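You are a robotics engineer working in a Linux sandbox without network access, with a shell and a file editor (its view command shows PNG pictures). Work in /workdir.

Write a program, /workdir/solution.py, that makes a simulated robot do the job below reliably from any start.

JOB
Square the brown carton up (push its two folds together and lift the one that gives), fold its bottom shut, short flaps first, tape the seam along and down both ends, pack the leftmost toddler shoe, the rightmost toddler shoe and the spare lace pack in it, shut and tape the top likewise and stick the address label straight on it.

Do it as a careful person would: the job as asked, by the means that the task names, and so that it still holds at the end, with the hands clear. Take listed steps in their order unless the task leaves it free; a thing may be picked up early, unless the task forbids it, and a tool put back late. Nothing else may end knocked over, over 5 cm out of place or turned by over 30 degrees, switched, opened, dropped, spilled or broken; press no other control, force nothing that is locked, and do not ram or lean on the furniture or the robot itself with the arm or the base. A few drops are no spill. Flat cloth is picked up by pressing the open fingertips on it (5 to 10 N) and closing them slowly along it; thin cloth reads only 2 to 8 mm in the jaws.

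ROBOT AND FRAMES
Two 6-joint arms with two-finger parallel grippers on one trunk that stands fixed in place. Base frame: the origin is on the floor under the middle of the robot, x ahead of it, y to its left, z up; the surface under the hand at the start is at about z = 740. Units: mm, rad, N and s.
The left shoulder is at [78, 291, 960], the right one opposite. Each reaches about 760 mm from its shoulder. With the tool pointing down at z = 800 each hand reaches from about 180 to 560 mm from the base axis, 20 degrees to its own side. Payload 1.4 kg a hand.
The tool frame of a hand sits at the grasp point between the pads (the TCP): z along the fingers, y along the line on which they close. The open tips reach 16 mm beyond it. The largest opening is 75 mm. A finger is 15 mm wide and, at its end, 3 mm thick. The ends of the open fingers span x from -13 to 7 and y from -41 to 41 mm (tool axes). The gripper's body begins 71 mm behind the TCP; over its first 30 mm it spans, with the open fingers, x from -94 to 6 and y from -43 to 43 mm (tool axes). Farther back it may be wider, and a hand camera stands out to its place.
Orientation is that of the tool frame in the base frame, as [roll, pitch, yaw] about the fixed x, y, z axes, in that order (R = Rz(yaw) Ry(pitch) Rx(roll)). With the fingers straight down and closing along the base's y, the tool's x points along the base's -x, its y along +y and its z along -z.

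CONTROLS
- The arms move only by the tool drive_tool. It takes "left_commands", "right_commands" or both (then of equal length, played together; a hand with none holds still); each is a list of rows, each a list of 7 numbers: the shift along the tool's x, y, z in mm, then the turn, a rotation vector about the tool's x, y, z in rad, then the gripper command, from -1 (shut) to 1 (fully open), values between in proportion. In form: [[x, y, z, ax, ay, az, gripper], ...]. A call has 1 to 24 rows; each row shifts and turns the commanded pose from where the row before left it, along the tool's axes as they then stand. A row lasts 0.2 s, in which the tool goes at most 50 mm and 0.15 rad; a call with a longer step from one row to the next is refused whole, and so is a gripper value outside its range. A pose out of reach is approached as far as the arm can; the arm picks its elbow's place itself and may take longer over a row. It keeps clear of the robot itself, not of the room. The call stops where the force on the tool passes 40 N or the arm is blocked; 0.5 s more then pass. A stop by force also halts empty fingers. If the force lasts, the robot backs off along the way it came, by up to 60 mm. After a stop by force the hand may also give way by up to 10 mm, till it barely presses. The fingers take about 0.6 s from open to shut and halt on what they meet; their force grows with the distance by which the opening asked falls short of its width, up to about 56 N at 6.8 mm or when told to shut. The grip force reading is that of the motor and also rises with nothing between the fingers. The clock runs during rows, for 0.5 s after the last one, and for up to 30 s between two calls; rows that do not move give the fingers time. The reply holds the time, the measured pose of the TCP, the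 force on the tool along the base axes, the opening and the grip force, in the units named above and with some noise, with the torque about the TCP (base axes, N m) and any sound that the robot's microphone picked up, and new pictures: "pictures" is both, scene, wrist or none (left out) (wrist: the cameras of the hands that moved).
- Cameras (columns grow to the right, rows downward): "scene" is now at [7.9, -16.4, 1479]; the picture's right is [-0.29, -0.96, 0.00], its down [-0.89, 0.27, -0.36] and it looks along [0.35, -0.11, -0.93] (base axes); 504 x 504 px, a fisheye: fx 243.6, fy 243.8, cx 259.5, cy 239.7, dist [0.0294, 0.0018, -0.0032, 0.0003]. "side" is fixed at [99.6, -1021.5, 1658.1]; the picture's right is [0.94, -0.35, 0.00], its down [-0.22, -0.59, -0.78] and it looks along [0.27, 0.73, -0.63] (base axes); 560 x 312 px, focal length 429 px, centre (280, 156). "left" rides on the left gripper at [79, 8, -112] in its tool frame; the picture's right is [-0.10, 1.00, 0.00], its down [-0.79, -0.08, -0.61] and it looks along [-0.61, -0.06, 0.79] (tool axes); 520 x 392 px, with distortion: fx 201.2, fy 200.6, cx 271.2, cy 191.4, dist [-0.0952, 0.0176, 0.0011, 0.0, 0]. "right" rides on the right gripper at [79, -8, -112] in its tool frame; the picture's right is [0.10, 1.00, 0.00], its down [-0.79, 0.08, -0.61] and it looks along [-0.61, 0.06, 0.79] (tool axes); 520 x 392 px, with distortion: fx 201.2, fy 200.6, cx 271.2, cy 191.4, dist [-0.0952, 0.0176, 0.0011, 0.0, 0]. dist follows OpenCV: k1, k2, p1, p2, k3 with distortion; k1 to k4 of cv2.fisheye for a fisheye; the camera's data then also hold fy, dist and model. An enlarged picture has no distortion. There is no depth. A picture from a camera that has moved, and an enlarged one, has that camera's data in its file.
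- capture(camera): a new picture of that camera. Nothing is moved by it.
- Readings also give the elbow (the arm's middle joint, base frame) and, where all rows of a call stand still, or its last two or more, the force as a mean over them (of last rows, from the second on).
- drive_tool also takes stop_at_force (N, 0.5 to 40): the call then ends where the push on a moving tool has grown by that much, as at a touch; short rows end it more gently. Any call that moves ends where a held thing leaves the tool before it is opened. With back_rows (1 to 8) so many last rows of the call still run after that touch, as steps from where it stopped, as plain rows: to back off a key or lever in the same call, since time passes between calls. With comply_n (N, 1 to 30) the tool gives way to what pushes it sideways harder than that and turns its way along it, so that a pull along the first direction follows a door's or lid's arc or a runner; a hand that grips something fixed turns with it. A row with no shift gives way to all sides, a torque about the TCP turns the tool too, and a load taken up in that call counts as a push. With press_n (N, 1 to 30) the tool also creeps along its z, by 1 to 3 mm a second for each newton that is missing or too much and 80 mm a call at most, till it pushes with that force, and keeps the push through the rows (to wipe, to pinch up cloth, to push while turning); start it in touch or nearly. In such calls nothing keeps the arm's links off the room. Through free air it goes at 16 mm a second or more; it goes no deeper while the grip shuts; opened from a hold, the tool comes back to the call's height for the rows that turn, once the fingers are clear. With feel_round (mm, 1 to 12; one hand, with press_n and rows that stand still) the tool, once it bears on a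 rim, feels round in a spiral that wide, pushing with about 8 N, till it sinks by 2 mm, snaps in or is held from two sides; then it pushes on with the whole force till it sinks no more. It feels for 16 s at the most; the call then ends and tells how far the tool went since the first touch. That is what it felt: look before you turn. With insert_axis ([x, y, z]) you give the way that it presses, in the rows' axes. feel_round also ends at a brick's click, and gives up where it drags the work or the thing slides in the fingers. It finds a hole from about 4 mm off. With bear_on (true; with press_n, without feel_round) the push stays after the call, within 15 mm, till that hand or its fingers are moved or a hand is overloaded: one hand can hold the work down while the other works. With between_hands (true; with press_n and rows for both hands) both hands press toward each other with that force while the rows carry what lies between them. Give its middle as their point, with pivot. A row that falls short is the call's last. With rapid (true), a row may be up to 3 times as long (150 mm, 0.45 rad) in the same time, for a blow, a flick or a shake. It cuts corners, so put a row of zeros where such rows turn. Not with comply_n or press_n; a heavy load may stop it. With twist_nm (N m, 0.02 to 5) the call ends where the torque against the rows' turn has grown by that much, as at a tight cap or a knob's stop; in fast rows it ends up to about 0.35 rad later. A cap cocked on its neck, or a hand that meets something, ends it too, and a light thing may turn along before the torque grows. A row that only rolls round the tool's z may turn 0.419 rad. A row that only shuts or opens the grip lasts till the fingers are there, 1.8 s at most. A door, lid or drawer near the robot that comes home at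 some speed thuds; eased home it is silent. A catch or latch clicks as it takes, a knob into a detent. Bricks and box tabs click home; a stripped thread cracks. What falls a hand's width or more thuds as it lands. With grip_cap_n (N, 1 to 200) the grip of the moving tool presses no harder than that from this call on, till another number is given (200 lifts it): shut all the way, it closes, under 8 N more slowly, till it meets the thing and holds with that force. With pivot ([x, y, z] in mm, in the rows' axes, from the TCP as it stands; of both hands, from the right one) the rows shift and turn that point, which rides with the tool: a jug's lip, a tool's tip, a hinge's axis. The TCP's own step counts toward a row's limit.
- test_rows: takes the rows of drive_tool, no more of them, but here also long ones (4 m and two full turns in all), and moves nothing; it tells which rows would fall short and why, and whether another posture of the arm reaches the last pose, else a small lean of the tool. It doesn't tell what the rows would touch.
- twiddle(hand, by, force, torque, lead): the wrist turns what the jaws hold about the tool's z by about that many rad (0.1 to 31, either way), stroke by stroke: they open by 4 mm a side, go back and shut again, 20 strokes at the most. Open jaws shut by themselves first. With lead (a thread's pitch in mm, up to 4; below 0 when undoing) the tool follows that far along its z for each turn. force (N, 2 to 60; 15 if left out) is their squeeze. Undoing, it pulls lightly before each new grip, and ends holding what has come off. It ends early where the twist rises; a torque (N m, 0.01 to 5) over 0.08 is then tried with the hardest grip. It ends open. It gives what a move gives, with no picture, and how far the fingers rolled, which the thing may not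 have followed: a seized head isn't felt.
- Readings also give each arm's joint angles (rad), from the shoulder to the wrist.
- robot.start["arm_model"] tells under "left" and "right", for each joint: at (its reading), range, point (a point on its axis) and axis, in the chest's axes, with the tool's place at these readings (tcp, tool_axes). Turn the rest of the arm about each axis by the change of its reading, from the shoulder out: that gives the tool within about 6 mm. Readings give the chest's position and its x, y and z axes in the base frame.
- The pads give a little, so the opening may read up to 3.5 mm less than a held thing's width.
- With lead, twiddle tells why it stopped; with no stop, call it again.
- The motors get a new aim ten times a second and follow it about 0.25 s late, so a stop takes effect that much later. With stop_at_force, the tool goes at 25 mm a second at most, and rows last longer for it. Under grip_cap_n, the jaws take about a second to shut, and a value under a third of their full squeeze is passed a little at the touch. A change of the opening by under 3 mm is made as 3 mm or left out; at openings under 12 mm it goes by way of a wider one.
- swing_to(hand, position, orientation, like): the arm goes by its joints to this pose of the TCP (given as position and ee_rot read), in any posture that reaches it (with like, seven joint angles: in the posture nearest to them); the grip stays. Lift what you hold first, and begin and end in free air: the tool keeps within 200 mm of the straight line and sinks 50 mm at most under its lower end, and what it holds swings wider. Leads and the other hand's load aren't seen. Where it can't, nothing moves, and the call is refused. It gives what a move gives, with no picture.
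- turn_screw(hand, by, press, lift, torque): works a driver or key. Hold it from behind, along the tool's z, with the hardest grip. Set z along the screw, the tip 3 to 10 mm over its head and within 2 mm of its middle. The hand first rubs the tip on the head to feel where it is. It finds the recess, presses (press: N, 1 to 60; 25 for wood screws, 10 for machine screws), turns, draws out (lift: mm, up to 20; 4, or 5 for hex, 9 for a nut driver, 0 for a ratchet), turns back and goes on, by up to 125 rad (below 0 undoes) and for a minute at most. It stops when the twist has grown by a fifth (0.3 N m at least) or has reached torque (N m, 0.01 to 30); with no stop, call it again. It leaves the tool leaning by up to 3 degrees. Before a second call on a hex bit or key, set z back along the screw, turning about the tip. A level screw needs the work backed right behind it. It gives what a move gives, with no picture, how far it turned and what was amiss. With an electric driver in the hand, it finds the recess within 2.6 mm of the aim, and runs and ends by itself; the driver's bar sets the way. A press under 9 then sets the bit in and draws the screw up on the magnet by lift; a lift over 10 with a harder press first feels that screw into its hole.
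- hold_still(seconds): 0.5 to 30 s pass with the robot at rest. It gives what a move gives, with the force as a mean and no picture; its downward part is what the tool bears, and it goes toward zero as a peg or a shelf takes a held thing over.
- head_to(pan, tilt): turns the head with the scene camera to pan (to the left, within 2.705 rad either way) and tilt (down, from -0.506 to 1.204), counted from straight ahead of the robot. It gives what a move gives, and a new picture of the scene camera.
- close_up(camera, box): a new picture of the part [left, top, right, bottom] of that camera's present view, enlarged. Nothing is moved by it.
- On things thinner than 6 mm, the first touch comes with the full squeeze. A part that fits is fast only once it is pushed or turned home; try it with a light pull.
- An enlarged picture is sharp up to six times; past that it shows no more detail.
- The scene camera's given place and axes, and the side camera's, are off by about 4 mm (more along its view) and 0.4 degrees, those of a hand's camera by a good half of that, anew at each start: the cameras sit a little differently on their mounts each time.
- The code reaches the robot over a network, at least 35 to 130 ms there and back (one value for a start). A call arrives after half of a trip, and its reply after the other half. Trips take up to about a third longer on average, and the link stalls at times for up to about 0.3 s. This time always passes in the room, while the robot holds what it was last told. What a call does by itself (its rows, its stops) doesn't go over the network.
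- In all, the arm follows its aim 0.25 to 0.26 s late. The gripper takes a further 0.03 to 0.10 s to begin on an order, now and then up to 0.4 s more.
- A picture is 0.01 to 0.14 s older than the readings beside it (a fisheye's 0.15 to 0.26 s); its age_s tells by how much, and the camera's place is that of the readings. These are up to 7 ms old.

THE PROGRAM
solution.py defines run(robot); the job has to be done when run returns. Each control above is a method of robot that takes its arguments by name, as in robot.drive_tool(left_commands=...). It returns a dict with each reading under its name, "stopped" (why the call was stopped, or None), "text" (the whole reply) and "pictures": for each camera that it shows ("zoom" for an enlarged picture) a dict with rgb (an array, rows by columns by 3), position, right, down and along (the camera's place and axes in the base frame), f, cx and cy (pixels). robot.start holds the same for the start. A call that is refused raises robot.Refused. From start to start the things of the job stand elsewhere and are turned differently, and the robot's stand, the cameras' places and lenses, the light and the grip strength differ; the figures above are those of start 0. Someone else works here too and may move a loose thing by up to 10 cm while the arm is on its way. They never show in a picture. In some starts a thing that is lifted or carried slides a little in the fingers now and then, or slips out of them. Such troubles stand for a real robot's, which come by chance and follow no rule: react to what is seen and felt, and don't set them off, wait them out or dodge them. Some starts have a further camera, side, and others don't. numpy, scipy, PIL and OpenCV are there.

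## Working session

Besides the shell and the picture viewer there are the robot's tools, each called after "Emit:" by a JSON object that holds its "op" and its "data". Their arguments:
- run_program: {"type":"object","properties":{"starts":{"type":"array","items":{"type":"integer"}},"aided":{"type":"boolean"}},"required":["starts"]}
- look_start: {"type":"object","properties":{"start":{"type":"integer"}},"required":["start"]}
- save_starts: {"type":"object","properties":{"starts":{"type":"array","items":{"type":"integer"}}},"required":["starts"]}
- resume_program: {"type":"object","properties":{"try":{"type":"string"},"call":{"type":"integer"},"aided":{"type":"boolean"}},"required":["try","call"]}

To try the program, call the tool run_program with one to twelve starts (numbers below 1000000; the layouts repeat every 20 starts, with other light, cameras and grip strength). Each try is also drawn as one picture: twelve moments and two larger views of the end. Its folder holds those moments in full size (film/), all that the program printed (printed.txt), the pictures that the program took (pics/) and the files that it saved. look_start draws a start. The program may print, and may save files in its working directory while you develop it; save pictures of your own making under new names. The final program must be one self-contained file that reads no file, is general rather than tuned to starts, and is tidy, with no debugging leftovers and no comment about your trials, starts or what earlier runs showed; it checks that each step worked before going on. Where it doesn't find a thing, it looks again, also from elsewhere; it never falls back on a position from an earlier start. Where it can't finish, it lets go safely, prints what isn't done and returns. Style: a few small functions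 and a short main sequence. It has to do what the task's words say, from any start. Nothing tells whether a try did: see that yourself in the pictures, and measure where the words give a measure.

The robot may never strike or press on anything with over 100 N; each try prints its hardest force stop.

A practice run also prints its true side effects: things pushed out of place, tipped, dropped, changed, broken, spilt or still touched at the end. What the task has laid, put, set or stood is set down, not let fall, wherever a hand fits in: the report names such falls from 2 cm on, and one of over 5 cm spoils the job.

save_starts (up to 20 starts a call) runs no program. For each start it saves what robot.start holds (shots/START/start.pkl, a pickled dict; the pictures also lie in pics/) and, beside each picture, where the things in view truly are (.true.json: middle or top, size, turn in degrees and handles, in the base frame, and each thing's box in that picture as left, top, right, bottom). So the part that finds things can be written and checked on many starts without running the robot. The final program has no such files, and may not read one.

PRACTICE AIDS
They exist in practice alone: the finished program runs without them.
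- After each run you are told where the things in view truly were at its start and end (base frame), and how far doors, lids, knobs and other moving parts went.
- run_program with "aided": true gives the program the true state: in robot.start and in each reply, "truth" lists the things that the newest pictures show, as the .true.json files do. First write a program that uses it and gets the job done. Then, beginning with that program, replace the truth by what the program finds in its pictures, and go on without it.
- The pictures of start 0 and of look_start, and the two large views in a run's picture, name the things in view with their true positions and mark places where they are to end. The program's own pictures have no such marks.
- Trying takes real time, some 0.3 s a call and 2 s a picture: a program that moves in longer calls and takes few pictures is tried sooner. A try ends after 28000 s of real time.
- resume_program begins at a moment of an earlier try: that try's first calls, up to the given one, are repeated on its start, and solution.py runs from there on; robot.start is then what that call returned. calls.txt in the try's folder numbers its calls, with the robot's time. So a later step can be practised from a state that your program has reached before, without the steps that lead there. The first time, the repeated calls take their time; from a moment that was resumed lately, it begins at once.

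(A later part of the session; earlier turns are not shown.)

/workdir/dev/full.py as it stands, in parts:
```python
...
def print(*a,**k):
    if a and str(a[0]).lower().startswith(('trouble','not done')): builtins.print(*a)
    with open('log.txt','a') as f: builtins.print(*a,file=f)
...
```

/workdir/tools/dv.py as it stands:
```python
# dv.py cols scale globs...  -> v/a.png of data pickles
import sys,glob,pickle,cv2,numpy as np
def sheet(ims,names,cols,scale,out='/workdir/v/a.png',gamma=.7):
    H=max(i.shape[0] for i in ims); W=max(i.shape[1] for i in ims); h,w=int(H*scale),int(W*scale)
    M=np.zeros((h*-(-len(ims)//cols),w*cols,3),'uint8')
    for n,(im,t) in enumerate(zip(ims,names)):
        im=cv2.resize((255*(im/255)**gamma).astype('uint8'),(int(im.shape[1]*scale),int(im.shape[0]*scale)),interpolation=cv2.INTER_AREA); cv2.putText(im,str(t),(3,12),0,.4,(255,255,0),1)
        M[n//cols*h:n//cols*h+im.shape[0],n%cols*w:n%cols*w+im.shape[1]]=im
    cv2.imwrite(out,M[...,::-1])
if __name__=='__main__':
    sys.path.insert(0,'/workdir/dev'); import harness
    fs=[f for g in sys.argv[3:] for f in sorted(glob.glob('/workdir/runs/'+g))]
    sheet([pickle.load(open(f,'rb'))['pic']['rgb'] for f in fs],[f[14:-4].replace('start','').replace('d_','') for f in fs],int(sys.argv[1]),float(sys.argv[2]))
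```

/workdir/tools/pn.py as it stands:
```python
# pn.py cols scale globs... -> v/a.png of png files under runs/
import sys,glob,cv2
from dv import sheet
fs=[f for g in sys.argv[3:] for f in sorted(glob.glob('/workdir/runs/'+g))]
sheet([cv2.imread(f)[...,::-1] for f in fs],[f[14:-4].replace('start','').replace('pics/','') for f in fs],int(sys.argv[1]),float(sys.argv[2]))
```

```bash
cd /workdir; ls runs/127_start421 runs/127_start421/film; a=""; for d in runs/127_*; do f=$(ls $d/pics/*_zoom.png | tail -1); a="$a ${f#runs/}"; done; python3 tools/pn.py 4 0.7 $a; python3 -c "
import cv2;print(cv2.imread('/workdir/v/a.png').shape)"; python3 -m py_compile solution.py && echo compiles; grep -nE "open\(|pickle|truth|np\.load|imwrite|imread|start[0-9]|spy\(|seen\(|\blog\(" solution.py | head -20; grep -n "^import\|^from" solution.py; for d in runs/127_*; do echo "== $d"; tail -n 4 $d/printed.txt | cut -c1-220; done
```

```text
runs/127_start421:
calls.txt
film
film.png
pics
printed.txt
solution.py

runs/127_start421/film:
00_0s.png
01_25s.png
02_79s.png
03_122s.png
04_185s.png
05_258s.png
06_405s.png
07_561s.png
08_698s.png
09_820s.png
10_1010s.png
11_1178s.png
(1056, 1408, 3)
compiles
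451:        self.logs = 100 * np.log(cv2.GaussianBlur(data["rgb"].astype("float32"), (0, 0), 1) + 1.5)
2:import re
3:from collections import namedtuple
4:from contextlib import contextmanager, suppress
6:import cv2
7:import numpy as np
8:from scipy.ndimage import correlate
9:from scipy.optimize import least_squares, minimize
10:from scipy.spatial.transform import Rotation
== runs/127_start421
The carton is packed, taped and labelled.
== runs/127_start423
The carton is packed, taped and labelled.
== runs/127_start424
The carton is packed, taped and labelled.
== runs/127_start427
Trouble: stopped in row 6 (left hand): the held thing left the tool; the commanded pose is now the measured one
Trouble: stopped in row 6 (left hand): the held thing left the tool; the commanded pose is now the measured one
The carton is packed, taped and labelled.
== runs/127_start428
Trouble: the tape gun isn't where it was
The carton is packed, taped and labelled.
== runs/127_start429
The carton is packed, taped and labelled.
== runs/127_start430
The carton is packed, taped and labelled.
== runs/127_start431
The carton is packed, taped and labelled.
== runs/127_start432
Trouble: an arm fell short
Trouble: the lace pack isn't where it was
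The carton is packed, taped and labelled.
== runs/127_start433
Trouble: an arm fell short
Trouble: an arm fell short
Trouble: an arm fell short
Not done: pack the lace pack; fold the left top flap; fold the right top flap; fold the back top flap; fold the front top flap; tape the top; stick the label on; press the label down
== runs/127_start435
The carton is packed, taped and labelled.
== runs/127_start438
The carton is packed, taped and labelled.
```

View /workdir/v/a.png

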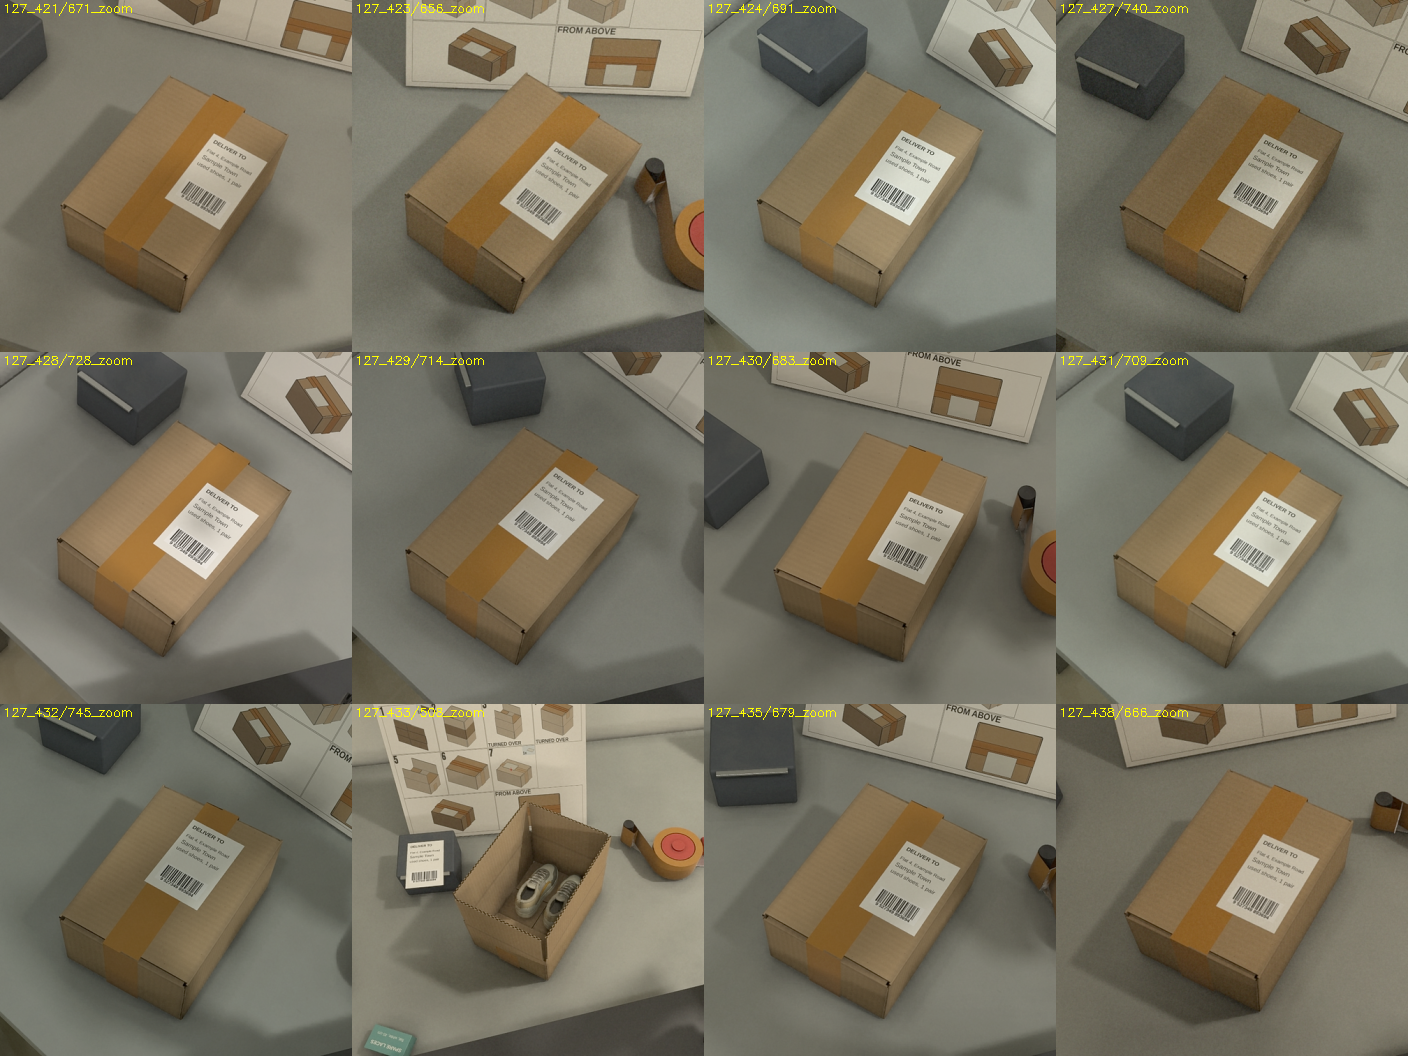

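```bash
cd /workdir; cmp solution.py runs/127_start421/solution.py && echo "solution.py is the file that was tried"; grep -c "fell short" runs/127_start433/printed.txt
```

```text
solution.py is the file that was tried
6
```

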